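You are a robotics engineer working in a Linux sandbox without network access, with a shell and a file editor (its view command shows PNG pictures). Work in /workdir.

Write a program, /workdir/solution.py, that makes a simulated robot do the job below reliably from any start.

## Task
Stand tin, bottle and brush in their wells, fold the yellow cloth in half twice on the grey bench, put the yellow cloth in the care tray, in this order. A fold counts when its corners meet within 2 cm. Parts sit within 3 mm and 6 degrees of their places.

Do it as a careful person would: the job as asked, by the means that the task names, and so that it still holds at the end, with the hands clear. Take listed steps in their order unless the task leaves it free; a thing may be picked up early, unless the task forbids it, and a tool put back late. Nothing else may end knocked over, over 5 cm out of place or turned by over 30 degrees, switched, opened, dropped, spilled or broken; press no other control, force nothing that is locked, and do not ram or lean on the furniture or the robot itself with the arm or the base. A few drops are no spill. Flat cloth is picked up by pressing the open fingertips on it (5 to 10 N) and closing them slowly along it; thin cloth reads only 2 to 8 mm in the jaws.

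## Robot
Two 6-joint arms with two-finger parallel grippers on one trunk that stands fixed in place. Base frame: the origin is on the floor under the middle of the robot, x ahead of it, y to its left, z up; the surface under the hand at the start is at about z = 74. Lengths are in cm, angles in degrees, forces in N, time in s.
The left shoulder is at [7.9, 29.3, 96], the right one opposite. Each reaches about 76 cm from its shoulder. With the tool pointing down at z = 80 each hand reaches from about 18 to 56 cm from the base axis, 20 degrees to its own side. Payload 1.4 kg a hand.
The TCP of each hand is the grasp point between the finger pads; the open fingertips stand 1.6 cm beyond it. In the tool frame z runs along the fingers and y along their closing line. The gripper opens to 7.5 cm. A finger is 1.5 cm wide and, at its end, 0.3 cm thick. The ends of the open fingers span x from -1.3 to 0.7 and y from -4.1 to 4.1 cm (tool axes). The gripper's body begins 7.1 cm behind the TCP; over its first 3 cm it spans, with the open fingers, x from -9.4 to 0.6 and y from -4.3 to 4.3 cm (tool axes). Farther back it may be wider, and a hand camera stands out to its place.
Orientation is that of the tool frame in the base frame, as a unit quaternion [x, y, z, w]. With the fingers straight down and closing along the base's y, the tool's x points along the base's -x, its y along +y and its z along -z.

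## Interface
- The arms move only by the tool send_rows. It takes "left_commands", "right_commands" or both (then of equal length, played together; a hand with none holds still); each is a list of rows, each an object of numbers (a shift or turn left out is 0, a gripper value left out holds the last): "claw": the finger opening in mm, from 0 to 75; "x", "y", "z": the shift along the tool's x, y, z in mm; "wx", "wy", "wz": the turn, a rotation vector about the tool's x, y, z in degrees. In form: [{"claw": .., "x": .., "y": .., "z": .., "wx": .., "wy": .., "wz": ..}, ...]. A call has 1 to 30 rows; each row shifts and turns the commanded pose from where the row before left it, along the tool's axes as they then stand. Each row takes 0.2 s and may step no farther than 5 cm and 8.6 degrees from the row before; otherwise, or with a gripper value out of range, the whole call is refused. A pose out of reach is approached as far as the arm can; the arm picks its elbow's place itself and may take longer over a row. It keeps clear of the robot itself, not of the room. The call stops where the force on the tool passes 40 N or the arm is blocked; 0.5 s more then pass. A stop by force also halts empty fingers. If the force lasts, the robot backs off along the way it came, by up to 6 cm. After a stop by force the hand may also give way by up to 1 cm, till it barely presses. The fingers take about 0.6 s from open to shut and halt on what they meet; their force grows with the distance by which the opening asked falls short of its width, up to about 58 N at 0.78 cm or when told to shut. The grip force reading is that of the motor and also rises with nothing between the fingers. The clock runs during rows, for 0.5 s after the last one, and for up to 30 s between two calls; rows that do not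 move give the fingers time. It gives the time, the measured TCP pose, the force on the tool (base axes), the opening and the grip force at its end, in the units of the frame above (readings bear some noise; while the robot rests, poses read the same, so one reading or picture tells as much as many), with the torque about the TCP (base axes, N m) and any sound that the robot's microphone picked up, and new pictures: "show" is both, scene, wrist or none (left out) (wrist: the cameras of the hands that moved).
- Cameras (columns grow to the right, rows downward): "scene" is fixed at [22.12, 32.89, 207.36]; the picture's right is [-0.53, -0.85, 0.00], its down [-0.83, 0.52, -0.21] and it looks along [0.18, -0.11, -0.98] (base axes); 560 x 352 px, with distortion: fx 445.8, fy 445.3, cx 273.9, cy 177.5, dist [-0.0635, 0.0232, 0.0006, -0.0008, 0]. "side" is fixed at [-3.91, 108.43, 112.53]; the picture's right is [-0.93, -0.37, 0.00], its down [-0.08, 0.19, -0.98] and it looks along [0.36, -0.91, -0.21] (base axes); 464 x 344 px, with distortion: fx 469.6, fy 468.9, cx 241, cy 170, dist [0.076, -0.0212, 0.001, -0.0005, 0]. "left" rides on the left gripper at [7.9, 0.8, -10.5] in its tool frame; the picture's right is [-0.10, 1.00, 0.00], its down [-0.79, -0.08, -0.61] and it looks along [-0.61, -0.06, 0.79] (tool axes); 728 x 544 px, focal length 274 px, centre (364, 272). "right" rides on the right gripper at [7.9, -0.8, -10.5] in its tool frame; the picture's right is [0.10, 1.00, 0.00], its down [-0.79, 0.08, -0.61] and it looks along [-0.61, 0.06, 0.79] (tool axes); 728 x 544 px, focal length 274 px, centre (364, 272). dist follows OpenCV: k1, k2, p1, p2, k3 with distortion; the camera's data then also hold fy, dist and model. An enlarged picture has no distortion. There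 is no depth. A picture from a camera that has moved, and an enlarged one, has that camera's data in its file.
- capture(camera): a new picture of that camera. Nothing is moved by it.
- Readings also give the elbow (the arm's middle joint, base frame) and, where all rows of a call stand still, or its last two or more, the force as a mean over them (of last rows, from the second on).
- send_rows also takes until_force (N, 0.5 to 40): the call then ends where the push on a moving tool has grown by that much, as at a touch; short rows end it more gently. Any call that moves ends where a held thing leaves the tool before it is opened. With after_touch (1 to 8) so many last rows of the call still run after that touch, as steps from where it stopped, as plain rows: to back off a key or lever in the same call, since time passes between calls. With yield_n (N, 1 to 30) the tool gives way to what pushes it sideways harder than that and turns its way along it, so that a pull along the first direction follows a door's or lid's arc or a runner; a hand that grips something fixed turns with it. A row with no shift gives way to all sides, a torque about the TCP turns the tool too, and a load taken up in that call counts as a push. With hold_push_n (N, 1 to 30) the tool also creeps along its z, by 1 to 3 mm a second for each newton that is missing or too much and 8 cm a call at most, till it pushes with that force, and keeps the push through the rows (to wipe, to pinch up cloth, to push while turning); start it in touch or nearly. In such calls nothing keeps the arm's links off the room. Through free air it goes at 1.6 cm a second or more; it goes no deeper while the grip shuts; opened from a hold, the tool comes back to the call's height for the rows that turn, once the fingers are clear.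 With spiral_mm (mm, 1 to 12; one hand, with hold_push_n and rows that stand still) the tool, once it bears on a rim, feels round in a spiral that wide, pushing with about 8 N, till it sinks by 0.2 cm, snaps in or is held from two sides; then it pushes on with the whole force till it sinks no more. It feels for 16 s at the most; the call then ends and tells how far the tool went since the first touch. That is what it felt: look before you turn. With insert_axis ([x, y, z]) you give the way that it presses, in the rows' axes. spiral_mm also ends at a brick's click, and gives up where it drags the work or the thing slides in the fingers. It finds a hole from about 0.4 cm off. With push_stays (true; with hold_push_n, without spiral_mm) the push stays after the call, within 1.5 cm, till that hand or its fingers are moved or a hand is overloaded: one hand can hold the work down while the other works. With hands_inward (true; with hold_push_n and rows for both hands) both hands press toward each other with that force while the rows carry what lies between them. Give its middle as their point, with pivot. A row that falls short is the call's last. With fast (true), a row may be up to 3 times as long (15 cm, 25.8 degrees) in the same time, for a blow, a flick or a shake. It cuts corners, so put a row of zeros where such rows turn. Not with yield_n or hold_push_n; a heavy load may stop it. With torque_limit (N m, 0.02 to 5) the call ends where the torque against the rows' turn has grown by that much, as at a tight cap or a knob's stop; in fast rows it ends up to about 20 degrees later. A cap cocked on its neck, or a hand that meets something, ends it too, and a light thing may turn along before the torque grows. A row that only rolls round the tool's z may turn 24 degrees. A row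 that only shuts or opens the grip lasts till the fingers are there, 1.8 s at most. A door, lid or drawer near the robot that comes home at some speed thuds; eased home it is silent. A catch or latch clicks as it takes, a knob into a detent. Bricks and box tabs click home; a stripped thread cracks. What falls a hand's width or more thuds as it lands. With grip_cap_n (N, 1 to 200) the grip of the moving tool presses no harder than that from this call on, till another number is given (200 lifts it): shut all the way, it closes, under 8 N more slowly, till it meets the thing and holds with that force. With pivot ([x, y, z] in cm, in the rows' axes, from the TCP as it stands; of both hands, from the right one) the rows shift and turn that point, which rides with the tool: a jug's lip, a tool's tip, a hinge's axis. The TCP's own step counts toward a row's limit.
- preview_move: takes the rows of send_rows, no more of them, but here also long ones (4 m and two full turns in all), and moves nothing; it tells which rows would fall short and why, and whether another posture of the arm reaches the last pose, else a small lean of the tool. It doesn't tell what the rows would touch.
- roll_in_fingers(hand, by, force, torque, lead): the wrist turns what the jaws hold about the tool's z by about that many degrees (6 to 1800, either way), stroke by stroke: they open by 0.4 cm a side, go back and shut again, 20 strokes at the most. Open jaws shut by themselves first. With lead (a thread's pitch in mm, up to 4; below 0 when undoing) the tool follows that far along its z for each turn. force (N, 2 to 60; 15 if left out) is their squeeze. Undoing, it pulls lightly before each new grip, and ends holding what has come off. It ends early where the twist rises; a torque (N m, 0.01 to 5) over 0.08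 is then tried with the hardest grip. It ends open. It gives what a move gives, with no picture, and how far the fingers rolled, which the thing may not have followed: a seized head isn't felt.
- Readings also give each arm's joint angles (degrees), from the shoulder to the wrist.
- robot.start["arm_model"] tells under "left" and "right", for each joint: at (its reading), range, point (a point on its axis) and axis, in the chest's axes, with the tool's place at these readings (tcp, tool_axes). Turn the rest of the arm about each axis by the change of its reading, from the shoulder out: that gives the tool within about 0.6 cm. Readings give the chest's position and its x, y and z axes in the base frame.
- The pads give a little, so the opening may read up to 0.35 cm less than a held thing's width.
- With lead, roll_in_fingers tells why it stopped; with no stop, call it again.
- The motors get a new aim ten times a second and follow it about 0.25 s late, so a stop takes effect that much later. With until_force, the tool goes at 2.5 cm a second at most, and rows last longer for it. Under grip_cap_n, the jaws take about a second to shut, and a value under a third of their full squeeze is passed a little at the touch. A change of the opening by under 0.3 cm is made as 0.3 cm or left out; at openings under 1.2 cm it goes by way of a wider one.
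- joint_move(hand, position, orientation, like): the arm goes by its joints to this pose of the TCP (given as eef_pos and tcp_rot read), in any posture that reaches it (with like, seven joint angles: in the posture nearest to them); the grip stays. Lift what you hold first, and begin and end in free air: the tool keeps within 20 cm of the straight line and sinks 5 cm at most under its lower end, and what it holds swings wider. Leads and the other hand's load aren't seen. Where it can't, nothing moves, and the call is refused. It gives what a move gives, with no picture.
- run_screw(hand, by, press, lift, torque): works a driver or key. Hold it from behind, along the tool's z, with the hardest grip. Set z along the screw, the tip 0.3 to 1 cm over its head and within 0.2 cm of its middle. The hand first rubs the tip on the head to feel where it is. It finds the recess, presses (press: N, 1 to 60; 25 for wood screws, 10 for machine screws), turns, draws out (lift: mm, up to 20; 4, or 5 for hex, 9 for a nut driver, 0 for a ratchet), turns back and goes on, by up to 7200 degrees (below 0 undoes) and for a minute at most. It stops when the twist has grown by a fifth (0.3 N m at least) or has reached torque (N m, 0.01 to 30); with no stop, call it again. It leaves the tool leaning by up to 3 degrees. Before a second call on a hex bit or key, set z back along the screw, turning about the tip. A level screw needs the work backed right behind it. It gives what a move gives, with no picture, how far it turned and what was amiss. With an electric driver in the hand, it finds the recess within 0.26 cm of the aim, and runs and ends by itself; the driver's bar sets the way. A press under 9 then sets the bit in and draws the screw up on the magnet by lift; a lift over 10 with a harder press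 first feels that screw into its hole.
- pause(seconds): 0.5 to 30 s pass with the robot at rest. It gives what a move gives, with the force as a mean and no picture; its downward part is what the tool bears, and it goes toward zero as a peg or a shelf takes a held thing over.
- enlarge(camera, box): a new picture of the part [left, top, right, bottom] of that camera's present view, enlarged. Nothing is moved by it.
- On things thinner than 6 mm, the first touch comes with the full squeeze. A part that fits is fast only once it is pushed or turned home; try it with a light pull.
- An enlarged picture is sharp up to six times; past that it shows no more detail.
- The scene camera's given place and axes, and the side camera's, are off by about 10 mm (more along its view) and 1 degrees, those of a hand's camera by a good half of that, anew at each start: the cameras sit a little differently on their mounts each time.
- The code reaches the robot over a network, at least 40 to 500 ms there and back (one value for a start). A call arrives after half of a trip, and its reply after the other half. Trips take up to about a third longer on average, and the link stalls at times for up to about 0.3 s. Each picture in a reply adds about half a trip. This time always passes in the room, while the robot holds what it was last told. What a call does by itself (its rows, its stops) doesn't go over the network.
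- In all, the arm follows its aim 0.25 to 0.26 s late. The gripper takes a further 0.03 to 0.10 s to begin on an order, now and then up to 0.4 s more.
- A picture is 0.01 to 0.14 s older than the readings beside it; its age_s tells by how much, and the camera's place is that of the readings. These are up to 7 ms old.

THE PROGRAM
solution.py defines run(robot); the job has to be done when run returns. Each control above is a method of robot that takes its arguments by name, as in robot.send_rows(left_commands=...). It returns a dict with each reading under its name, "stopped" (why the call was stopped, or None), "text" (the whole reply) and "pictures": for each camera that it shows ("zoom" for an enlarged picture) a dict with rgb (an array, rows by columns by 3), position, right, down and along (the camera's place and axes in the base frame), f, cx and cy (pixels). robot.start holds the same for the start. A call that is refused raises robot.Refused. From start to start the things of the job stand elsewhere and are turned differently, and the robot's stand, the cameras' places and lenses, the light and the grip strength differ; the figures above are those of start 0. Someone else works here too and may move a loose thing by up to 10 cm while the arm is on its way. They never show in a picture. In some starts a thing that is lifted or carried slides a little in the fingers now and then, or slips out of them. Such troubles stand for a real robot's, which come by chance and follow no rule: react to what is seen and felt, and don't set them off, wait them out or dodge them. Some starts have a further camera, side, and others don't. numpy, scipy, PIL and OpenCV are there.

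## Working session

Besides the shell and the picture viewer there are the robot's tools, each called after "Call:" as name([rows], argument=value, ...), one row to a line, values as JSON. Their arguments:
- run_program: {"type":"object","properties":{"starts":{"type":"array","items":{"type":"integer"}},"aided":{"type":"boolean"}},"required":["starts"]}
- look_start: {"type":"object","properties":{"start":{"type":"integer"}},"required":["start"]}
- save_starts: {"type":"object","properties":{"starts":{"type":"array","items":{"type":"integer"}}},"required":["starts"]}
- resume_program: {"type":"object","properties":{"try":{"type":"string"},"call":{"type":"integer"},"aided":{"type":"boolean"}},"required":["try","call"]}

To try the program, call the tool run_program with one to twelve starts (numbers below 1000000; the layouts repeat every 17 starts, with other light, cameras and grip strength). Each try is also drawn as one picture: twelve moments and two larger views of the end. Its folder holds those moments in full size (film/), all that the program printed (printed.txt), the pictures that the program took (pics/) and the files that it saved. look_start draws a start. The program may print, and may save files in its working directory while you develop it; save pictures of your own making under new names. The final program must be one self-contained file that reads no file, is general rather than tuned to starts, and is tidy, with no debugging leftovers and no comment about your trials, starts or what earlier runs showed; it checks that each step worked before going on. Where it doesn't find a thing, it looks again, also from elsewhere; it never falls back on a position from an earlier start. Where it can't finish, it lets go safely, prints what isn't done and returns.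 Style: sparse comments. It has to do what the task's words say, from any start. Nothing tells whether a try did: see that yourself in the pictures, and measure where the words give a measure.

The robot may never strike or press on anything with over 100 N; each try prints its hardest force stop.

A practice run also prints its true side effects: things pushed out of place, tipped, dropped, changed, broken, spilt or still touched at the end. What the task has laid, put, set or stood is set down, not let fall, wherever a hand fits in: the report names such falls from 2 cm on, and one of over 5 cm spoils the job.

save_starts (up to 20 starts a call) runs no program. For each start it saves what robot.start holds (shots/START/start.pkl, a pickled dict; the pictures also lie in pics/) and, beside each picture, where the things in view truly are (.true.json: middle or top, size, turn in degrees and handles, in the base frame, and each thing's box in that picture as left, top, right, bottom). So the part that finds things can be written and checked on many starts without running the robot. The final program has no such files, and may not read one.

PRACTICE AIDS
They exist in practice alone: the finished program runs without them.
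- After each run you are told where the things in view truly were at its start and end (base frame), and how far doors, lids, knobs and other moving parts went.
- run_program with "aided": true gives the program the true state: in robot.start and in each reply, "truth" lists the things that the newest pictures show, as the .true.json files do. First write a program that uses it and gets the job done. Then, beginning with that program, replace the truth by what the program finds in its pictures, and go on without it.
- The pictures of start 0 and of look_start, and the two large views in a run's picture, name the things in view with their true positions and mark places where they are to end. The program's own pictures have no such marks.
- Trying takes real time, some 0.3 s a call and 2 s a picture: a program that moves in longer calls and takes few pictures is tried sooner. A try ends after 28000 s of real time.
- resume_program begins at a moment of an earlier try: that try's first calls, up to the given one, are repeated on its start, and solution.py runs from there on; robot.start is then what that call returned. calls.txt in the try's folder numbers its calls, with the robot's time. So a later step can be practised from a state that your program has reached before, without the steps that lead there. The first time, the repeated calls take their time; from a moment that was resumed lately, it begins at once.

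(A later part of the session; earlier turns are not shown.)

Call:
run_program(starts=[51,52,53,54,57,60,61,63,64,65,66,67], aided=true)

```text
start 51: the program crashed; ended at 0 s after 1 calls; force stops 0; side effects: none; picture: runs/044_start51/film.png
truly, at the start (base frame, cm): green wax tin middle [28.4, 0.7, 75.2], turned -108.0 degrees; wooden polishing brush middle [29.3, -17.4, 75.4], turned 47.0 degrees; leather cream bottle middle [30.2, -25.4, 77.4], turned -87.0 degrees; yellow cloth middle [41.6, 27.6, 74.1], its own corners [[28.5, 45.5, 74.1], [23.9, 15.6, 74.1], [53.9, 10.4, 74.1], [58.4, 40.3, 74.1]], 100% lying open; grey bench top [63.8, 0.3, 74.0], turned -90.0 degrees; care tray top [47.5, -7.0, 74.6], turned -90.0 degrees; wooden care tray middle [47.5, -14.2, 75.2], turned -90.0 degrees
truly, at the end (base frame, cm): green wax tin middle [28.4, 0.7, 75.2], turned -108.0 degrees; wooden polishing brush middle [29.3, -17.4, 75.4], turned 47.0 degrees; leather cream bottle middle [30.2, -25.4, 77.4], turned -87.0 degrees; yellow cloth middle [41.6, 27.6, 74.1], its own corners [[28.5, 45.5, 74.1], [23.9, 15.6, 74.1], [53.9, 10.4, 74.1], [58.4, 40.3, 74.1]], 100% lying open; grey bench top [63.8, 0.3, 74.0], turned -90.0 degrees; care tray top [47.5, -7.0, 74.6], turned -90.0 degrees; wooden care tray middle [47.5, -14.2, 75.2], turned -90.0 degrees
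Traceback (most recent call last):
  File "solution.py", line 1702, in run
    try: f(robot)
         ~^^^^^^^
  File "solution.py", line 1826, in run
    robot = Spy(robot); _run(robot)
                        ~~~~^^^^^^^
  File "solution.py", line 1638, in run
    for _ in work(rig):
             ~~~~^^^^^
  File "solution.py", line 1600, in work
    locate_tray(rig)
    ~~~~~~~~~~~^^^^^
  File "solution.py", line 1815, in locate_tray
    _locate(rig); RIG.append(rig); TW(rig); TC(); rig.k = layout(rig.robot); rig.tray0 = true_tray(rig)
    ~~~~~~~^^^^^
  File "solution.py", line 671, in locate_tray
    picture = rig.robot.capture(camera="scene")["pictures"]["scene"]
              ~~~~~~~~~~~~~~~~~^^^^^^^^^^^^^^^^
  File "solution.py", line 1663, in call
    LOG('  #%d %s t=%.1f real=%.1f' % (s.n, name, s.clock, _time.time() - t), {k: (len(v) if k.endswith('commands') else v) for k, v in kw.items() if k not in ('position', 'orientation', 'like')},
    ~~~^^^^^^^^^^^^^^^^^^^^^^^^^^^^^^^^^^^^^^^^^^^^^^^^^^^^^^^^^^^^^^^^^^^^^^^^^^^^^^^^^^^^^^^^^^^^^^^^^^^^^^^^^^^^^^^^^^^^^^^^^^^^^^^^^^^^^^^^^^^^^^^^^^^^^^^^^^^^^^^^^^^^^^^^^^^^^^^^^^^^^^^^^^^^^
  File "solution.py", line 1653, in LOG
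    with open('dbg.txt', 'a') as f: print(*a, file=f)
                                    ~~~~~^^^^^^^^^^^^
TypeError: print() got an unexpected keyword argument 'file'

During handling of the above exception, another exception occurred:

Traceback (most recent call last):
  File "solution.py", line 1704, in run
    except Exception: LOG('UNFINISHED crash', traceback.format_exc())
                      ~~~^^^^^^^^^^^^^^^^^^^^^^^^^^^^^^^^^^^^^^^^^^^^
  File "solution.py", line 1653, in LOG
    with open('dbg.txt', 'a') as f: print(*a, file=f)
                                    ~~~~~^^^^^^^^^^^^
TypeError: print() got an unexpected keyword argument 'file'

start 52: the program crashed; ended at 0 s after 1 calls; force stops 0; side effects: none; picture: runs/044_start52/film.png
truly, at the start (base frame, cm): green wax tin middle [38.7, -9.0, 75.2], turned -86.0 degrees; wooden polishing brush middle [40.3, -30.0, 75.4], turned 2.0 degrees; leather cream bottle middle [38.3, -39.3, 77.4], turned -66.0 degrees; yellow cloth middle [53.2, 15.3, 74.1], its own corners [[37.3, 30.7, 74.1], [37.8, 0.5, 74.1], [68.2, 0.4, 74.1], [67.6, 30.7, 74.1]], 100% lying open; grey bench top [73.7, -9.7, 74.0], turned -90.0 degrees; care tray top [57.5, -17.0, 74.6], turned -90.0 degrees
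truly, at the end (base frame, cm): green wax tin middle [38.7, -9.0, 75.2], turned -86.0 degrees; wooden polishing brush middle [40.3, -30.0, 75.4], turned 2.0 degrees; leather cream bottle middle [38.3, -39.3, 77.4], turned -66.0 degrees; yellow cloth middle [53.2, 15.3, 74.1], its own corners [[37.3, 30.7, 74.1], [37.8, 0.5, 74.1], [68.2, 0.4, 74.1], [67.6, 30.7, 74.1]], 100% lying open; grey bench top [73.7, -9.7, 74.0], turned -90.0 degrees; care tray top [57.5, -17.0, 74.6], turned -90.0 degrees
Traceback (most recent call last):
  File "solution.py", line 1702, in run
    try: f(robot)
         ~^^^^^^^
  File "solution.py", line 1826, in run
    robot = Spy(robot); _run(robot)
                        ~~~~^^^^^^^
  File "solution.py", line 1638, in run
    for _ in work(rig):
             ~~~~^^^^^
  File "solution.py", line 1600, in work
    locate_tray(rig)
    ~~~~~~~~~~~^^^^^
  File "solution.py", line 1815, in locate_tray
    _locate(rig); RIG.append(rig); TW(rig); TC(); rig.k = layout(rig.robot); rig.tray0 = true_tray(rig)
    ~~~~~~~^^^^^
  File "solution.py", line 671, in locate_tray
    picture = rig.robot.capture(camera="scene")["pictures"]["scene"]
              ~~~~~~~~~~~~~~~~~^^^^^^^^^^^^^^^^
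  File "solution.py", line 1663, in call
    LOG('  #%d %s t=%.1f real=%.1f' % (s.n, name, s.clock, _time.time() - t), {k: (len(v) if k.endswith('commands') else v) for k, v in kw.items() if k not in ('position', 'orientation', 'like')},
    ~~~^^^^^^^^^^^^^^^^^^^^^^^^^^^^^^^^^^^^^^^^^^^^^^^^^^^^^^^^^^^^^^^^^^^^^^^^^^^^^^^^^^^^^^^^^^^^^^^^^^^^^^^^^^^^^^^^^^^^^^^^^^^^^^^^^^^^^^^^^^^^^^^^^^^^^^^^^^^^^^^^^^^^^^^^^^^^^^^^^^^^^^^^^^^^^
  File "solution.py", line 1653, in LOG
    with open('dbg.txt', 'a') as f: print(*a, file=f)
                                    ~~~~~^^^^^^^^^^^^
TypeError: print() got an unexpected keyword argument 'file'

During handling of the above exception, another exception occurred:

Traceback (most recent call last):
  File "solution.py", line 1704, in run
    except Exception: LOG('UNFINISHED crash', traceback.format_exc())
                      ~~~^^^^^^^^^^^^^^^^^^^^^^^^^^^^^^^^^^^^^^^^^^^^
  File "solution.py", line 1653, in LOG
    with open('dbg.txt', 'a') as f: print(*a, file=f)
                                    ~~~~~^^^^^^^^^^^^
TypeError: print() got an unexpected keyword argument 'file'

start 53: the program crashed; ended at 0 s after 1 calls; force stops 0; side effects: none; picture: runs/044_start53/film.png
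truly, at the start (base frame, cm): green wax tin middle [35.9, -5.9, 75.2], turned -87.0 degrees; wooden polishing brush middle [34.9, -18.1, 75.4], turned 150.0 degrees; leather cream bottle middle [33.8, -34.1, 77.4], turned -108.0 degrees; yellow cloth middle [53.1, 21.5, 74.1], its own corners [[38.0, 37.8, 74.1], [36.9, 7.5, 74.1], [67.3, 5.8, 74.1], [68.4, 36.1, 74.1]], 100% lying open; grey bench top [68.7, -4.7, 74.0], turned -90.0 degrees; care tray top [52.5, -12.0, 74.6], turned -90.0 degrees; wooden care tray middle [52.5, -19.2, 75.2], turned -90.0 degrees
truly, at the end (base frame, cm): green wax tin middle [35.9, -5.9, 75.2], turned -87.0 degrees; wooden polishing brush middle [34.9, -18.1, 75.4], turned 150.0 degrees; leather cream bottle middle [33.8, -34.1, 77.4], turned -108.0 degrees; yellow cloth middle [53.1, 21.5, 74.1], its own corners [[38.0, 37.8, 74.1], [36.9, 7.5, 74.1], [67.3, 5.8, 74.1], [68.4, 36.1, 74.1]], 100% lying open; grey bench top [68.7, -4.7, 74.0], turned -90.0 degrees; care tray top [52.5, -12.0, 74.6], turned -90.0 degrees; wooden care tray middle [52.5, -19.2, 75.2], turned -90.0 degrees
Traceback (most recent call last):
  File "solution.py", line 1702, in run
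    try: f(robot)
         ~^^^^^^^
  File "solution.py", line 1826, in run
    robot = Spy(robot); _run(robot)
                        ~~~~^^^^^^^
  File "solution.py", line 1638, in run
    for _ in work(rig):
             ~~~~^^^^^
  File "solution.py", line 1600, in work
    locate_tray(rig)
    ~~~~~~~~~~~^^^^^
  File "solution.py", line 1815, in locate_tray
    _locate(rig); RIG.append(rig); TW(rig); TC(); rig.k = layout(rig.robot); rig.tray0 = true_tray(rig)
    ~~~~~~~^^^^^
  File "solution.py", line 671, in locate_tray
    picture = rig.robot.capture(camera="scene")["pictures"]["scene"]
              ~~~~~~~~~~~~~~~~~^^^^^^^^^^^^^^^^
  File "solution.py", line 1663, in call
    LOG('  #%d %s t=%.1f real=%.1f' % (s.n, name, s.clock, _time.time() - t), {k: (len(v) if k.endswith('commands') else v) for k, v in kw.items() if k not in ('position', 'orientation', 'like')},
    ~~~^^^^^^^^^^^^^^^^^^^^^^^^^^^^^^^^^^^^^^^^^^^^^^^^^^^^^^^^^^^^^^^^^^^^^^^^^^^^^^^^^^^^^^^^^^^^^^^^^^^^^^^^^^^^^^^^^^^^^^^^^^^^^^^^^^^^^^^^^^^^^^^^^^^^^^^^^^^^^^^^^^^^^^^^^^^^^^^^^^^^^^^^^^^^^
  File "solution.py", line 1653, in LOG
    with open('dbg.txt', 'a') as f: print(*a, file=f)
                                    ~~~~~^^^^^^^^^^^^
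TypeError: print() got an unexpected keyword argument 'file'

During handling of the above exception, another exception occurred:

Traceback (most recent call last):
  File "solution.py", line 1704, in run
    except Exception: LOG('UNFINISHED crash', traceback.format_exc())
                      ~~~^^^^^^^^^^^^^^^^^^^^^^^^^^^^^^^^^^^^^^^^^^^^
  File "solution.py", line 1653, in LOG
    with open('dbg.txt', 'a') as f: print(*a, file=f)
                                    ~~~~~^^^^^^^^^^^^
TypeError: print() got an unexpected keyword argument 'file'

start 54: the program crashed; ended at 0 s after 1 calls; force stops 0; side effects: none; picture: runs/044_start54/film.png
truly, at the start (base frame, cm): green wax tin middle [37.1, -15.5, 75.2], turned -101.0 degrees; wooden polishing brush middle [39.1, -28.6, 75.4], turned -126.0 degrees; leather cream bottle middle [42.6, -36.1, 77.4], turned -73.0 degrees; yellow cloth middle [54.0, 18.8, 74.1], its own corners [[37.0, 33.1, 74.1], [39.7, 2.9, 74.1], [70.0, 5.0, 74.1], [67.3, 35.2, 74.1]], 100% lying open; grey bench top [73.7, -9.7, 74.0], turned -90.0 degrees; care tray top [57.5, -17.0, 74.6], turned -90.0 degrees
truly, at the end (base frame, cm): green wax tin middle [37.1, -15.5, 75.2], turned -101.0 degrees; wooden polishing brush middle [39.1, -28.6, 75.4], turned -126.0 degrees; leather cream bottle middle [42.6, -36.1, 77.4], turned -73.0 degrees; yellow cloth middle [54.0, 18.8, 74.1], its own corners [[37.0, 33.1, 74.1], [39.7, 2.9, 74.1], [70.0, 5.0, 74.1], [67.3, 35.2, 74.1]], 100% lying open; grey bench top [73.7, -9.7, 74.0], turned -90.0 degrees; care tray top [57.5, -17.0, 74.6], turned -90.0 degrees
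Traceback (most recent call last):
  File "solution.py", line 1702, in run
    try: f(robot)
         ~^^^^^^^
  File "solution.py", line 1826, in run
    robot = Spy(robot); _run(robot)
                        ~~~~^^^^^^^
  File "solution.py", line 1638, in run
    for _ in work(rig):
             ~~~~^^^^^
  File "solution.py", line 1600, in work
    locate_tray(rig)
    ~~~~~~~~~~~^^^^^
  File "solution.py", line 1815, in locate_tray
    _locate(rig); RIG.append(rig); TW(rig); TC(); rig.k = layout(rig.robot); rig.tray0 = true_tray(rig)
    ~~~~~~~^^^^^
  File "solution.py", line 671, in locate_tray
    picture = rig.robot.capture(camera="scene")["pictures"]["scene"]
              ~~~~~~~~~~~~~~~~~^^^^^^^^^^^^^^^^
  File "solution.py", line 1663, in call
    LOG('  #%d %s t=%.1f real=%.1f' % (s.n, name, s.clock, _time.time() - t), {k: (len(v) if k.endswith('commands') else v) for k, v in kw.items() if k not in ('position', 'orientation', 'like')},
    ~~~^^^^^^^^^^^^^^^^^^^^^^^^^^^^^^^^^^^^^^^^^^^^^^^^^^^^^^^^^^^^^^^^^^^^^^^^^^^^^^^^^^^^^^^^^^^^^^^^^^^^^^^^^^^^^^^^^^^^^^^^^^^^^^^^^^^^^^^^^^^^^^^^^^^^^^^^^^^^^^^^^^^^^^^^^^^^^^^^^^^^^^^^^^^^^
  File "solution.py", line 1653, in LOG
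    with open('dbg.txt', 'a') as f: print(*a, file=f)
                                    ~~~~~^^^^^^^^^^^^
TypeError: print() got an unexpected keyword argument 'file'

During handling of the above exception, another exception occurred:

Traceback (most recent call last):
  File "solution.py", line 1704, in run
    except Exception: LOG('UNFINISHED crash', traceback.format_exc())
                      ~~~^^^^^^^^^^^^^^^^^^^^^^^^^^^^^^^^^^^^^^^^^^^^
  File "solution.py", line 1653, in LOG
    with open('dbg.txt', 'a') as f: print(*a, file=f)
                                    ~~~~~^^^^^^^^^^^^
TypeError: print() got an unexpected keyword argument 'file'

start 57: the program crashed; ended at 0 s after 1 calls; force stops 0; side effects: none; picture: runs/044_start57/film.png
truly, at the start (base frame, cm): green wax tin middle [35.3, -5.2, 75.2], turned -113.0 degrees; wooden polishing brush middle [34.1, -18.5, 75.4], turned -114.0 degrees; leather cream bottle middle [36.0, -28.0, 77.4], turned -86.0 degrees; yellow cloth middle [53.0, 25.0, 74.1], its own corners [[33.6, 35.8, 74.1], [42.0, 6.7, 74.1], [71.3, 14.5, 74.1], [63.0, 43.6, 74.1]], 100% lying open; grey bench top [68.8, 0.3, 74.0], turned -90.0 degrees; care tray top [52.5, -7.0, 74.6], turned -90.0 degrees; wooden care tray middle [52.5, -14.2, 75.2], turned -90.0 degrees
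truly, at the end (base frame, cm): green wax tin middle [35.3, -5.2, 75.2], turned -113.0 degrees; wooden polishing brush middle [34.1, -18.5, 75.4], turned -114.0 degrees; leather cream bottle middle [36.0, -28.0, 77.4], turned -86.0 degrees; yellow cloth middle [53.0, 25.0, 74.1], its own corners [[33.6, 35.8, 74.1], [42.0, 6.7, 74.1], [71.3, 14.5, 74.1], [63.0, 43.6, 74.1]], 100% lying open; grey bench top [68.8, 0.3, 74.0], turned -90.0 degrees; care tray top [52.5, -7.0, 74.6], turned -90.0 degrees; wooden care tray middle [52.5, -14.2, 75.2], turned -90.0 degrees
Traceback (most recent call last):
  File "solution.py", line 1702, in run
    try: f(robot)
         ~^^^^^^^
  File "solution.py", line 1826, in run
    robot = Spy(robot); _run(robot)
                        ~~~~^^^^^^^
  File "solution.py", line 1638, in run
    for _ in work(rig):
             ~~~~^^^^^
  File "solution.py", line 1600, in work
    locate_tray(rig)
    ~~~~~~~~~~~^^^^^
  File "solution.py", line 1815, in locate_tray
    _locate(rig); RIG.append(rig); TW(rig); TC(); rig.k = layout(rig.robot); rig.tray0 = true_tray(rig)
    ~~~~~~~^^^^^
  File "solution.py", line 671, in locate_tray
    picture = rig.robot.capture(camera="scene")["pictures"]["scene"]
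              ~~~~~~~~~~~~~~~~~^^^^^^^^^^^^^^^^
  File "solution.py", line 1663, in call
    LOG('  #%d %s t=%.1f real=%.1f' % (s.n, name, s.clock, _time.time() - t), {k: (len(v) if k.endswith('commands') else v) for k, v in kw.items() if k not in ('position', 'orientation', 'like')},
    ~~~^^^^^^^^^^^^^^^^^^^^^^^^^^^^^^^^^^^^^^^^^^^^^^^^^^^^^^^^^^^^^^^^^^^^^^^^^^^^^^^^^^^^^^^^^^^^^^^^^^^^^^^^^^^^^^^^^^^^^^^^^^^^^^^^^^^^^^^^^^^^^^^^^^^^^^^^^^^^^^^^^^^^^^^^^^^^^^^^^^^^^^^^^^^^^
  File "solution.py", line 1653, in LOG
    with open('dbg.txt', 'a') as f: print(*a, file=f)
                                    ~~~~~^^^^^^^^^^^^
TypeError: print() got an unexpected keyword argument 'file'

During handling of the above exception, another exception occurred:

Traceback (most recent call last):
  File "solution.py", line 1704, in run
    except Exception: LOG('UNFINISHED crash', traceback.format_exc())
                      ~~~^^^^^^^^^^^^^^^^^^^^^^^^^^^^^^^^^^^^^^^^^^^^
  File "solution.py", line 1653, in LOG
    with open('dbg.txt', 'a') as f: print(*a, file=f)
                                    ~~~~~^^^^^^^^^^^^
TypeError: print() got an unexpected keyword argument 'file'

start 60: the program crashed; ended at 0 s after 1 calls; force stops 0; side effects: none; picture: runs/044_start60/film.png
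truly, at the start (base frame, cm): green wax tin middle [27.9, -16.7, 75.2], turned -108.0 degrees; wooden polishing brush middle [30.3, -30.4, 75.4], turned 147.0 degrees; leather cream bottle middle [28.3, -40.7, 77.4], turned -88.0 degrees; yellow cloth middle [46.8, 11.5, 74.1], its own corners [[34.2, 29.8, 74.1], [28.7, 0.1, 74.1], [58.5, -6.1, 74.1], [64.0, 23.7, 74.1]], 100% lying open; grey bench top [63.8, -14.7, 74.0], turned -90.0 degrees; care tray top [47.5, -22.0, 74.6], turned -90.0 degrees; wooden care tray middle [47.5, -29.2, 75.2], turned -90.0 degrees
truly, at the end (base frame, cm): green wax tin middle [27.9, -16.7, 75.2], turned -108.0 degrees; wooden polishing brush middle [30.3, -30.4, 75.4], turned 147.0 degrees; leather cream bottle middle [28.3, -40.7, 77.4], turned -88.0 degrees; yellow cloth middle [46.8, 11.5, 74.1], its own corners [[34.2, 29.8, 74.1], [28.7, 0.1, 74.1], [58.5, -6.1, 74.1], [64.0, 23.7, 74.1]], 100% lying open; grey bench top [63.8, -14.7, 74.0], turned -90.0 degrees; care tray top [47.5, -22.0, 74.6], turned -90.0 degrees; wooden care tray middle [47.5, -29.2, 75.2], turned -90.0 degrees
Traceback (most recent call last):
  File "solution.py", line 1702, in run
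    try: f(robot)
         ~^^^^^^^
  File "solution.py", line 1826, in run
    robot = Spy(robot); _run(robot)
                        ~~~~^^^^^^^
  File "solution.py", line 1638, in run
    for _ in work(rig):
             ~~~~^^^^^
  File "solution.py", line 1600, in work
    locate_tray(rig)
    ~~~~~~~~~~~^^^^^
  File "solution.py", line 1815, in locate_tray
    _locate(rig); RIG.append(rig); TW(rig); TC(); rig.k = layout(rig.robot); rig.tray0 = true_tray(rig)
    ~~~~~~~^^^^^
  File "solution.py", line 671, in locate_tray
    picture = rig.robot.capture(camera="scene")["pictures"]["scene"]
              ~~~~~~~~~~~~~~~~~^^^^^^^^^^^^^^^^
  File "solution.py", line 1663, in call
    LOG('  #%d %s t=%.1f real=%.1f' % (s.n, name, s.clock, _time.time() - t), {k: (len(v) if k.endswith('commands') else v) for k, v in kw.items() if k not in ('position', 'orientation', 'like')},
    ~~~^^^^^^^^^^^^^^^^^^^^^^^^^^^^^^^^^^^^^^^^^^^^^^^^^^^^^^^^^^^^^^^^^^^^^^^^^^^^^^^^^^^^^^^^^^^^^^^^^^^^^^^^^^^^^^^^^^^^^^^^^^^^^^^^^^^^^^^^^^^^^^^^^^^^^^^^^^^^^^^^^^^^^^^^^^^^^^^^^^^^^^^^^^^^^
  File "solution.py", line 1653, in LOG
    with open('dbg.txt', 'a') as f: print(*a, file=f)
                                    ~~~~~^^^^^^^^^^^^
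TypeError: print() got an unexpected keyword argument 'file'

During handling of the above exception, another exception occurred:

Traceback (most recent call last):
  File "solution.py", line 1704, in run
    except Exception: LOG('UNFINISHED crash', traceback.format_exc())
                      ~~~^^^^^^^^^^^^^^^^^^^^^^^^^^^^^^^^^^^^^^^^^^^^
  File "solution.py", line 1653, in LOG
    with open('dbg.txt', 'a') as f: print(*a, file=f)
                                    ~~~~~^^^^^^^^^^^^
TypeError: print() got an unexpected keyword argument 'file'

start 61: the program crashed; ended at 0 s after 1 calls; force stops 0; side effects: none; picture: runs/044_start61/film.png
truly, at the start (base frame, cm): green wax tin middle [32.2, -11.1, 75.2], turned -94.0 degrees; wooden polishing brush middle [33.9, -24.1, 75.4], turned 65.0 degrees; leather cream bottle middle [33.9, -32.2, 77.4], turned -118.0 degrees; yellow cloth middle [47.7, 21.5, 74.1], its own corners [[38.1, 41.4, 74.1], [28.2, 12.8, 74.1], [56.7, 2.4, 74.1], [66.6, 31.0, 74.1]], 100% lying open; grey bench top [68.7, -4.7, 74.0], turned -90.0 degrees; care tray top [52.5, -12.0, 74.6], turned -90.0 degrees; wooden care tray middle [52.5, -19.2, 75.2], turned -90.0 degrees
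truly, at the end (base frame, cm): green wax tin middle [32.2, -11.1, 75.2], turned -94.0 degrees; wooden polishing brush middle [33.9, -24.1, 75.4], turned 65.0 degrees; leather cream bottle middle [33.9, -32.2, 77.4], turned -118.0 degrees; yellow cloth middle [47.7, 21.5, 74.1], its own corners [[38.1, 41.4, 74.1], [28.2, 12.8, 74.1], [56.7, 2.4, 74.1], [66.6, 31.0, 74.1]], 100% lying open; grey bench top [68.7, -4.7, 74.0], turned -90.0 degrees; care tray top [52.5, -12.0, 74.6], turned -90.0 degrees; wooden care tray middle [52.5, -19.2, 75.2], turned -90.0 degrees
Traceback (most recent call last):
  File "solution.py", line 1702, in run
    try: f(robot)
         ~^^^^^^^
  File "solution.py", line 1826, in run
    robot = Spy(robot); _run(robot)
                        ~~~~^^^^^^^
  File "solution.py", line 1638, in run
    for _ in work(rig):
             ~~~~^^^^^
  File "solution.py", line 1600, in work
    locate_tray(rig)
    ~~~~~~~~~~~^^^^^
  File "solution.py", line 1815, in locate_tray
    _locate(rig); RIG.append(rig); TW(rig); TC(); rig.k = layout(rig.robot); rig.tray0 = true_tray(rig)
    ~~~~~~~^^^^^
  File "solution.py", line 671, in locate_tray
    picture = rig.robot.capture(camera="scene")["pictures"]["scene"]
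              ~~~~~~~~~~~~~~~~~^^^^^^^^^^^^^^^^
  File "solution.py", line 1663, in call
    LOG('  #%d %s t=%.1f real=%.1f' % (s.n, name, s.clock, _time.time() - t), {k: (len(v) if k.endswith('commands') else v) for k, v in kw.items() if k not in ('position', 'orientation', 'like')},
    ~~~^^^^^^^^^^^^^^^^^^^^^^^^^^^^^^^^^^^^^^^^^^^^^^^^^^^^^^^^^^^^^^^^^^^^^^^^^^^^^^^^^^^^^^^^^^^^^^^^^^^^^^^^^^^^^^^^^^^^^^^^^^^^^^^^^^^^^^^^^^^^^^^^^^^^^^^^^^^^^^^^^^^^^^^^^^^^^^^^^^^^^^^^^^^^^
  File "solution.py", line 1653, in LOG
    with open('dbg.txt', 'a') as f: print(*a, file=f)
                                    ~~~~~^^^^^^^^^^^^
TypeError: print() got an unexpected keyword argument 'file'

During handling of the above exception, another exception occurred:

Traceback (most recent call last):
  File "solution.py", line 1704, in run
    except Exception: LOG('UNFINISHED crash', traceback.format_exc())
                      ~~~^^^^^^^^^^^^^^^^^^^^^^^^^^^^^^^^^^^^^^^^^^^^
  File "solution.py", line 1653, in LOG
    with open('dbg.txt', 'a') as f: print(*a, file=f)
                                    ~~~~~^^^^^^^^^^^^
TypeError: print() got an unexpected keyword argument 'file'

start 63: the program crashed; ended at 0 s after 1 calls; force stops 0; side effects: none; picture: runs/044_start63/film.png
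truly, at the start (base frame, cm): green wax tin middle [28.6, -11.1, 75.2], turned -91.0 degrees; wooden polishing brush middle [27.0, -20.4, 75.4], turned -164.0 degrees; leather cream bottle middle [27.4, -34.0, 77.4], turned -68.0 degrees; yellow cloth middle [40.5, 13.2, 74.1], its own corners [[24.7, 28.8, 74.1], [25.0, -1.5, 74.1], [55.3, -1.8, 74.1], [55.1, 28.5, 74.1]], 100% lying open; grey bench top [63.7, -9.7, 74.0], turned -90.0 degrees; care tray top [47.5, -17.0, 74.6], turned -90.0 degrees; wooden care tray middle [47.5, -24.2, 75.2], turned -90.0 degrees
truly, at the end (base frame, cm): green wax tin middle [28.6, -11.1, 75.2], turned -91.0 degrees; wooden polishing brush middle [27.0, -20.4, 75.4], turned -164.0 degrees; leather cream bottle middle [27.4, -34.0, 77.4], turned -68.0 degrees; yellow cloth middle [40.5, 13.2, 74.1], its own corners [[24.7, 28.8, 74.1], [25.0, -1.5, 74.1], [55.3, -1.8, 74.1], [55.1, 28.5, 74.1]], 100% lying open; grey bench top [63.7, -9.7, 74.0], turned -90.0 degrees; care tray top [47.5, -17.0, 74.6], turned -90.0 degrees; wooden care tray middle [47.5, -24.2, 75.2], turned -90.0 degrees
Traceback (most recent call last):
  File "solution.py", line 1702, in run
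    try: f(robot)
         ~^^^^^^^
  File "solution.py", line 1826, in run
    robot = Spy(robot); _run(robot)
                        ~~~~^^^^^^^
  File "solution.py", line 1638, in run
    for _ in work(rig):
             ~~~~^^^^^
  File "solution.py", line 1600, in work
    locate_tray(rig)
    ~~~~~~~~~~~^^^^^
  File "solution.py", line 1815, in locate_tray
    _locate(rig); RIG.append(rig); TW(rig); TC(); rig.k = layout(rig.robot); rig.tray0 = true_tray(rig)
    ~~~~~~~^^^^^
  File "solution.py", line 671, in locate_tray
    picture = rig.robot.capture(camera="scene")["pictures"]["scene"]
              ~~~~~~~~~~~~~~~~~^^^^^^^^^^^^^^^^
  File "solution.py", line 1663, in call
    LOG('  #%d %s t=%.1f real=%.1f' % (s.n, name, s.clock, _time.time() - t), {k: (len(v) if k.endswith('commands') else v) for k, v in kw.items() if k not in ('position', 'orientation', 'like')},
    ~~~^^^^^^^^^^^^^^^^^^^^^^^^^^^^^^^^^^^^^^^^^^^^^^^^^^^^^^^^^^^^^^^^^^^^^^^^^^^^^^^^^^^^^^^^^^^^^^^^^^^^^^^^^^^^^^^^^^^^^^^^^^^^^^^^^^^^^^^^^^^^^^^^^^^^^^^^^^^^^^^^^^^^^^^^^^^^^^^^^^^^^^^^^^^^^
  File "solution.py", line 1653, in LOG
    with open('dbg.txt', 'a') as f: print(*a, file=f)
                                    ~~~~~^^^^^^^^^^^^
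TypeError: print() got an unexpected keyword argument 'file'

During handling of the above exception, another exception occurred:

Traceback (most recent call last):
  File "solution.py", line 1704, in run
    except Exception: LOG('UNFINISHED crash', traceback.format_exc())
                      ~~~^^^^^^^^^^^^^^^^^^^^^^^^^^^^^^^^^^^^^^^^^^^^
  File "solution.py", line 1653, in LOG
    with open('dbg.txt', 'a') as f: print(*a, file=f)
                                    ~~~~~^^^^^^^^^^^^
TypeError: print() got an unexpected keyword argument 'file'

start 64: the program crashed; ended at 0 s after 1 calls; force stops 0; side effects: none; picture: runs/044_start64/film.png
truly, at the start (base frame, cm): green wax tin middle [22.8, -9.5, 75.2], turned -77.0 degrees; wooden polishing brush middle [25.7, -21.7, 75.4], turned -22.0 degrees; leather cream bottle middle [27.9, -33.0, 77.4], turned -72.0 degrees; yellow cloth middle [41.5, 23.7, 74.1], its own corners [[33.1, 44.2, 74.1], [21.5, 16.2, 74.1], [49.3, 4.1, 74.1], [60.9, 31.9, 74.1]], 100% lying open; grey bench top [58.7, -4.7, 74.0], turned -90.0 degrees; care tray top [42.5, -12.0, 74.6], turned -90.0 degrees; wooden care tray middle [42.5, -19.2, 75.2], turned -90.0 degrees
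truly, at the end (base frame, cm): green wax tin middle [22.8, -9.5, 75.2], turned -77.0 degrees; wooden polishing brush middle [25.7, -21.7, 75.4], turned -22.0 degrees; leather cream bottle middle [27.9, -33.0, 77.4], turned -72.0 degrees; yellow cloth middle [41.5, 23.7, 74.1], its own corners [[33.1, 44.2, 74.1], [21.5, 16.2, 74.1], [49.3, 4.1, 74.1], [60.9, 31.9, 74.1]], 100% lying open; grey bench top [58.7, -4.7, 74.0], turned -90.0 degrees; care tray top [42.5, -12.0, 74.6], turned -90.0 degrees; wooden care tray middle [42.5, -19.2, 75.2], turned -90.0 degrees
Traceback (most recent call last):
  File "solution.py", line 1702, in run
    try: f(robot)
         ~^^^^^^^
  File "solution.py", line 1826, in run
    robot = Spy(robot); _run(robot)
                        ~~~~^^^^^^^
  File "solution.py", line 1638, in run
    for _ in work(rig):
             ~~~~^^^^^
  File "solution.py", line 1600, in work
    locate_tray(rig)
    ~~~~~~~~~~~^^^^^
  File "solution.py", line 1815, in locate_tray
    _locate(rig); RIG.append(rig); TW(rig); TC(); rig.k = layout(rig.robot); rig.tray0 = true_tray(rig)
    ~~~~~~~^^^^^
  File "solution.py", line 671, in locate_tray
    picture = rig.robot.capture(camera="scene")["pictures"]["scene"]
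              ~~~~~~~~~~~~~~~~~^^^^^^^^^^^^^^^^
  File "solution.py", line 1663, in call
    LOG('  #%d %s t=%.1f real=%.1f' % (s.n, name, s.clock, _time.time() - t), {k: (len(v) if k.endswith('commands') else v) for k, v in kw.items() if k not in ('position', 'orientation', 'like')},
    ~~~^^^^^^^^^^^^^^^^^^^^^^^^^^^^^^^^^^^^^^^^^^^^^^^^^^^^^^^^^^^^^^^^^^^^^^^^^^^^^^^^^^^^^^^^^^^^^^^^^^^^^^^^^^^^^^^^^^^^^^^^^^^^^^^^^^^^^^^^^^^^^^^^^^^^^^^^^^^^^^^^^^^^^^^^^^^^^^^^^^^^^^^^^^^^^
  File "solution.py", line 1653, in LOG
    with open('dbg.txt', 'a') as f: print(*a, file=f)
                                    ~~~~~^^^^^^^^^^^^
TypeError: print() got an unexpected keyword argument 'file'

During handling of the above exception, another exception occurred:

Traceback (most recent call last):
  File "solution.py", line 1704, in run
    except Exception: LOG('UNFINISHED crash', traceback.format_exc())
                      ~~~^^^^^^^^^^^^^^^^^^^^^^^^^^^^^^^^^^^^^^^^^^^^
  File "solution.py", line 1653, in LOG
    with open('dbg.txt', 'a') as f: print(*a, file=f)
                                    ~~~~~^^^^^^^^^^^^
TypeError: print() got an unexpected keyword argument 'file'

start 65: the program crashed; ended at 0 s after 1 calls; force stops 0; side effects: none; picture: runs/044_start65/film.png
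truly, at the start (base frame, cm): green wax tin middle [34.4, -5.9, 75.2], turned -117.0 degrees; wooden polishing brush middle [36.1, -17.8, 75.4], turned -19.0 degrees; leather cream bottle middle [37.7, -32.2, 77.4], turned -96.0 degrees; yellow cloth middle [48.2, 19.6, 74.1], its own corners [[31.8, 34.5, 74.1], [33.3, 4.3, 74.1], [63.7, 5.2, 74.1], [62.1, 35.5, 74.1]], 100% lying open; grey bench top [68.7, -4.7, 74.0], turned -90.0 degrees; care tray top [52.5, -12.0, 74.6], turned -90.0 degrees; wooden care tray middle [52.5, -19.2, 75.2], turned -90.0 degrees
truly, at the end (base frame, cm): green wax tin middle [34.4, -5.9, 75.2], turned -117.0 degrees; wooden polishing brush middle [36.1, -17.8, 75.4], turned -19.0 degrees; leather cream bottle middle [37.7, -32.2, 77.4], turned -96.0 degrees; yellow cloth middle [48.2, 19.6, 74.1], its own corners [[31.8, 34.5, 74.1], [33.3, 4.3, 74.1], [63.7, 5.2, 74.1], [62.1, 35.5, 74.1]], 100% lying open; grey bench top [68.7, -4.7, 74.0], turned -90.0 degrees; care tray top [52.5, -12.0, 74.6], turned -90.0 degrees; wooden care tray middle [52.5, -19.2, 75.2], turned -90.0 degrees
Traceback (most recent call last):
  File "solution.py", line 1702, in run
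    try: f(robot)
         ~^^^^^^^
  File "solution.py", line 1826, in run
    robot = Spy(robot); _run(robot)
                        ~~~~^^^^^^^
  File "solution.py", line 1638, in run
    for _ in work(rig):
             ~~~~^^^^^
  File "solution.py", line 1600, in work
    locate_tray(rig)
    ~~~~~~~~~~~^^^^^
  File "solution.py", line 1815, in locate_tray
    _locate(rig); RIG.append(rig); TW(rig); TC(); rig.k = layout(rig.robot); rig.tray0 = true_tray(rig)
    ~~~~~~~^^^^^
  File "solution.py", line 671, in locate_tray
    picture = rig.robot.capture(camera="scene")["pictures"]["scene"]
              ~~~~~~~~~~~~~~~~~^^^^^^^^^^^^^^^^
  File "solution.py", line 1663, in call
    LOG('  #%d %s t=%.1f real=%.1f' % (s.n, name, s.clock, _time.time() - t), {k: (len(v) if k.endswith('commands') else v) for k, v in kw.items() if k not in ('position', 'orientation', 'like')},
    ~~~^^^^^^^^^^^^^^^^^^^^^^^^^^^^^^^^^^^^^^^^^^^^^^^^^^^^^^^^^^^^^^^^^^^^^^^^^^^^^^^^^^^^^^^^^^^^^^^^^^^^^^^^^^^^^^^^^^^^^^^^^^^^^^^^^^^^^^^^^^^^^^^^^^^^^^^^^^^^^^^^^^^^^^^^^^^^^^^^^^^^^^^^^^^^^
  File "solution.py", line 1653, in LOG
    with open('dbg.txt', 'a') as f: print(*a, file=f)
                                    ~~~~~^^^^^^^^^^^^
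TypeError: print() got an unexpected keyword argument 'file'

During handling of the above exception, another exception occurred:

Traceback (most recent call last):
  File "solution.py", line 1704, in run
    except Exception: LOG('UNFINISHED crash', traceback.format_exc())
                      ~~~^^^^^^^^^^^^^^^^^^^^^^^^^^^^^^^^^^^^^^^^^^^^
  File "solution.py", line 1653, in LOG
    with open('dbg.txt', 'a') as f: print(*a, file=f)
                                    ~~~~~^^^^^^^^^^^^
TypeError: print() got an unexpected keyword argument 'file'

start 66: the program crashed; ended at 0 s after 1 calls; force stops 0; side effects: none; picture: runs/044_start66/film.png
truly, at the start (base frame, cm): green wax tin middle [32.6, -10.8, 75.2], turned -93.0 degrees; wooden polishing brush middle [34.5, -19.2, 75.4], turned -69.0 degrees; leather cream bottle middle [37.6, -32.3, 77.4], turned -64.0 degrees; yellow cloth middle [47.9, 20.5, 74.1], its own corners [[33.9, 37.7, 74.1], [30.8, 7.7, 74.1], [60.9, 3.9, 74.1], [64.1, 34.0, 74.1]], 100% lying open; grey bench top [68.7, -4.7, 74.0], turned -90.0 degrees; care tray top [52.5, -12.0, 74.6], turned -90.0 degrees; wooden care tray middle [52.5, -19.2, 75.2], turned -90.0 degrees
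truly, at the end (base frame, cm): green wax tin middle [32.6, -10.8, 75.2], turned -93.0 degrees; wooden polishing brush middle [34.5, -19.2, 75.4], turned -69.0 degrees; leather cream bottle middle [37.6, -32.3, 77.4], turned -64.0 degrees; yellow cloth middle [47.9, 20.5, 74.1], its own corners [[33.9, 37.7, 74.1], [30.8, 7.7, 74.1], [60.9, 3.9, 74.1], [64.1, 34.0, 74.1]], 100% lying open; grey bench top [68.7, -4.7, 74.0], turned -90.0 degrees; care tray top [52.5, -12.0, 74.6], turned -90.0 degrees; wooden care tray middle [52.5, -19.2, 75.2], turned -90.0 degrees
Traceback (most recent call last):
  File "solution.py", line 1702, in run
    try: f(robot)
         ~^^^^^^^
  File "solution.py", line 1826, in run
    robot = Spy(robot); _run(robot)
                        ~~~~^^^^^^^
  File "solution.py", line 1638, in run
    for _ in work(rig):
             ~~~~^^^^^
  File "solution.py", line 1600, in work
    locate_tray(rig)
    ~~~~~~~~~~~^^^^^
  File "solution.py", line 1815, in locate_tray
    _locate(rig); RIG.append(rig); TW(rig); TC(); rig.k = layout(rig.robot); rig.tray0 = true_tray(rig)
    ~~~~~~~^^^^^
  File "solution.py", line 671, in locate_tray
    picture = rig.robot.capture(camera="scene")["pictures"]["scene"]
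              ~~~~~~~~~~~~~~~~~^^^^^^^^^^^^^^^^
  File "solution.py", line 1663, in call
    LOG('  #%d %s t=%.1f real=%.1f' % (s.n, name, s.clock, _time.time() - t), {k: (len(v) if k.endswith('commands') else v) for k, v in kw.items() if k not in ('position', 'orientation', 'like')},
    ~~~^^^^^^^^^^^^^^^^^^^^^^^^^^^^^^^^^^^^^^^^^^^^^^^^^^^^^^^^^^^^^^^^^^^^^^^^^^^^^^^^^^^^^^^^^^^^^^^^^^^^^^^^^^^^^^^^^^^^^^^^^^^^^^^^^^^^^^^^^^^^^^^^^^^^^^^^^^^^^^^^^^^^^^^^^^^^^^^^^^^^^^^^^^^^^
  File "solution.py", line 1653, in LOG
    with open('dbg.txt', 'a') as f: print(*a, file=f)
                                    ~~~~~^^^^^^^^^^^^
TypeError: print() got an unexpected keyword argument 'file'

During handling of the above exception, another exception occurred:

Traceback (most recent call last):
  File "solution.py", line 1704, in run
    except Exception: LOG('UNFINISHED crash', traceback.format_exc())
                      ~~~^^^^^^^^^^^^^^^^^^^^^^^^^^^^^^^^^^^^^^^^^^^^
  File "solution.py", line 1653, in LOG
    with open('dbg.txt', 'a') as f: print(*a, file=f)
                                    ~~~~~^^^^^^^^^^^^
TypeError: print() got an unexpected keyword argument 'file'

start 67: the program crashed; ended at 1 s after 1 calls; force stops 0; side effects: none; picture: runs/044_start67/film.png
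truly, at the start (base frame, cm): green wax tin middle [40.1, -14.1, 75.2], turned -82.0 degrees; wooden polishing brush middle [39.8, -29.2, 75.4], turned -110.0 degrees; leather cream bottle middle [41.8, -39.3, 77.4], turned -67.0 degrees; yellow cloth middle [57.4, 11.6, 74.1], its own corners [[41.8, 27.4, 74.1], [41.7, -2.9, 74.1], [72.0, -3.6, 74.1], [72.2, 26.6, 74.1]], 100% lying open; grey bench top [73.7, -14.7, 74.0], turned -90.0 degrees; care tray top [57.5, -22.0, 74.6], turned -90.0 degrees; wooden care tray middle [57.5, -29.2, 75.2], turned -90.0 degrees
truly, at the end (base frame, cm): green wax tin middle [40.1, -14.1, 75.2], turned -82.0 degrees; wooden polishing brush middle [39.8, -29.2, 75.4], turned -110.0 degrees; leather cream bottle middle [41.8, -39.3, 77.4], turned -67.0 degrees; yellow cloth middle [57.4, 11.6, 74.1], its own corners [[41.8, 27.4, 74.1], [41.7, -2.9, 74.1], [72.0, -3.6, 74.1], [72.2, 26.6, 74.1]], 100% lying open; grey bench top [73.7, -14.7, 74.0], turned -90.0 degrees; care tray top [57.5, -22.0, 74.6], turned -90.0 degrees; wooden care tray middle [57.5, -29.2, 75.2], turned -90.0 degrees
Traceback (most recent call last):
  File "solution.py", line 1702, in run
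    try: f(robot)
         ~^^^^^^^
  File "solution.py", line 1826, in run
    robot = Spy(robot); _run(robot)
                        ~~~~^^^^^^^
  File "solution.py", line 1638, in run
    for _ in work(rig):
             ~~~~^^^^^
  File "solution.py", line 1600, in work
    locate_tray(rig)
    ~~~~~~~~~~~^^^^^
  File "solution.py", line 1815, in locate_tray
    _locate(rig); RIG.append(rig); TW(rig); TC(); rig.k = layout(rig.robot); rig.tray0 = true_tray(rig)
    ~~~~~~~^^^^^
  File "solution.py", line 671, in locate_tray
    picture = rig.robot.capture(camera="scene")["pictures"]["scene"]
              ~~~~~~~~~~~~~~~~~^^^^^^^^^^^^^^^^
  File "solution.py", line 1663, in call
    LOG('  #%d %s t=%.1f real=%.1f' % (s.n, name, s.clock, _time.time() - t), {k: (len(v) if k.endswith('commands') else v) for k, v in kw.items() if k not in ('position', 'orientation', 'like')},
    ~~~^^^^^^^^^^^^^^^^^^^^^^^^^^^^^^^^^^^^^^^^^^^^^^^^^^^^^^^^^^^^^^^^^^^^^^^^^^^^^^^^^^^^^^^^^^^^^^^^^^^^^^^^^^^^^^^^^^^^^^^^^^^^^^^^^^^^^^^^^^^^^^^^^^^^^^^^^^^^^^^^^^^^^^^^^^^^^^^^^^^^^^^^^^^^^
  File "solution.py", line 1653, in LOG
    with open('dbg.txt', 'a') as f: print(*a, file=f)
                                    ~~~~~^^^^^^^^^^^^
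TypeError: print() got an unexpected keyword argument 'file'

During handling of the above exception, another exception occurred:

Traceback (most recent call last):
  File "solution.py", line 1704, in run
    except Exception: LOG('UNFINISHED crash', traceback.format_exc())
                      ~~~^^^^^^^^^^^^^^^^^^^^^^^^^^^^^^^^^^^^^^^^^^^^
  File "solution.py", line 1653, in LOG
    with open('dbg.txt', 'a') as f: print(*a, file=f)
                                    ~~~~~^^^^^^^^^^^^
TypeError: print() got an unexpected keyword argument 'file'
```

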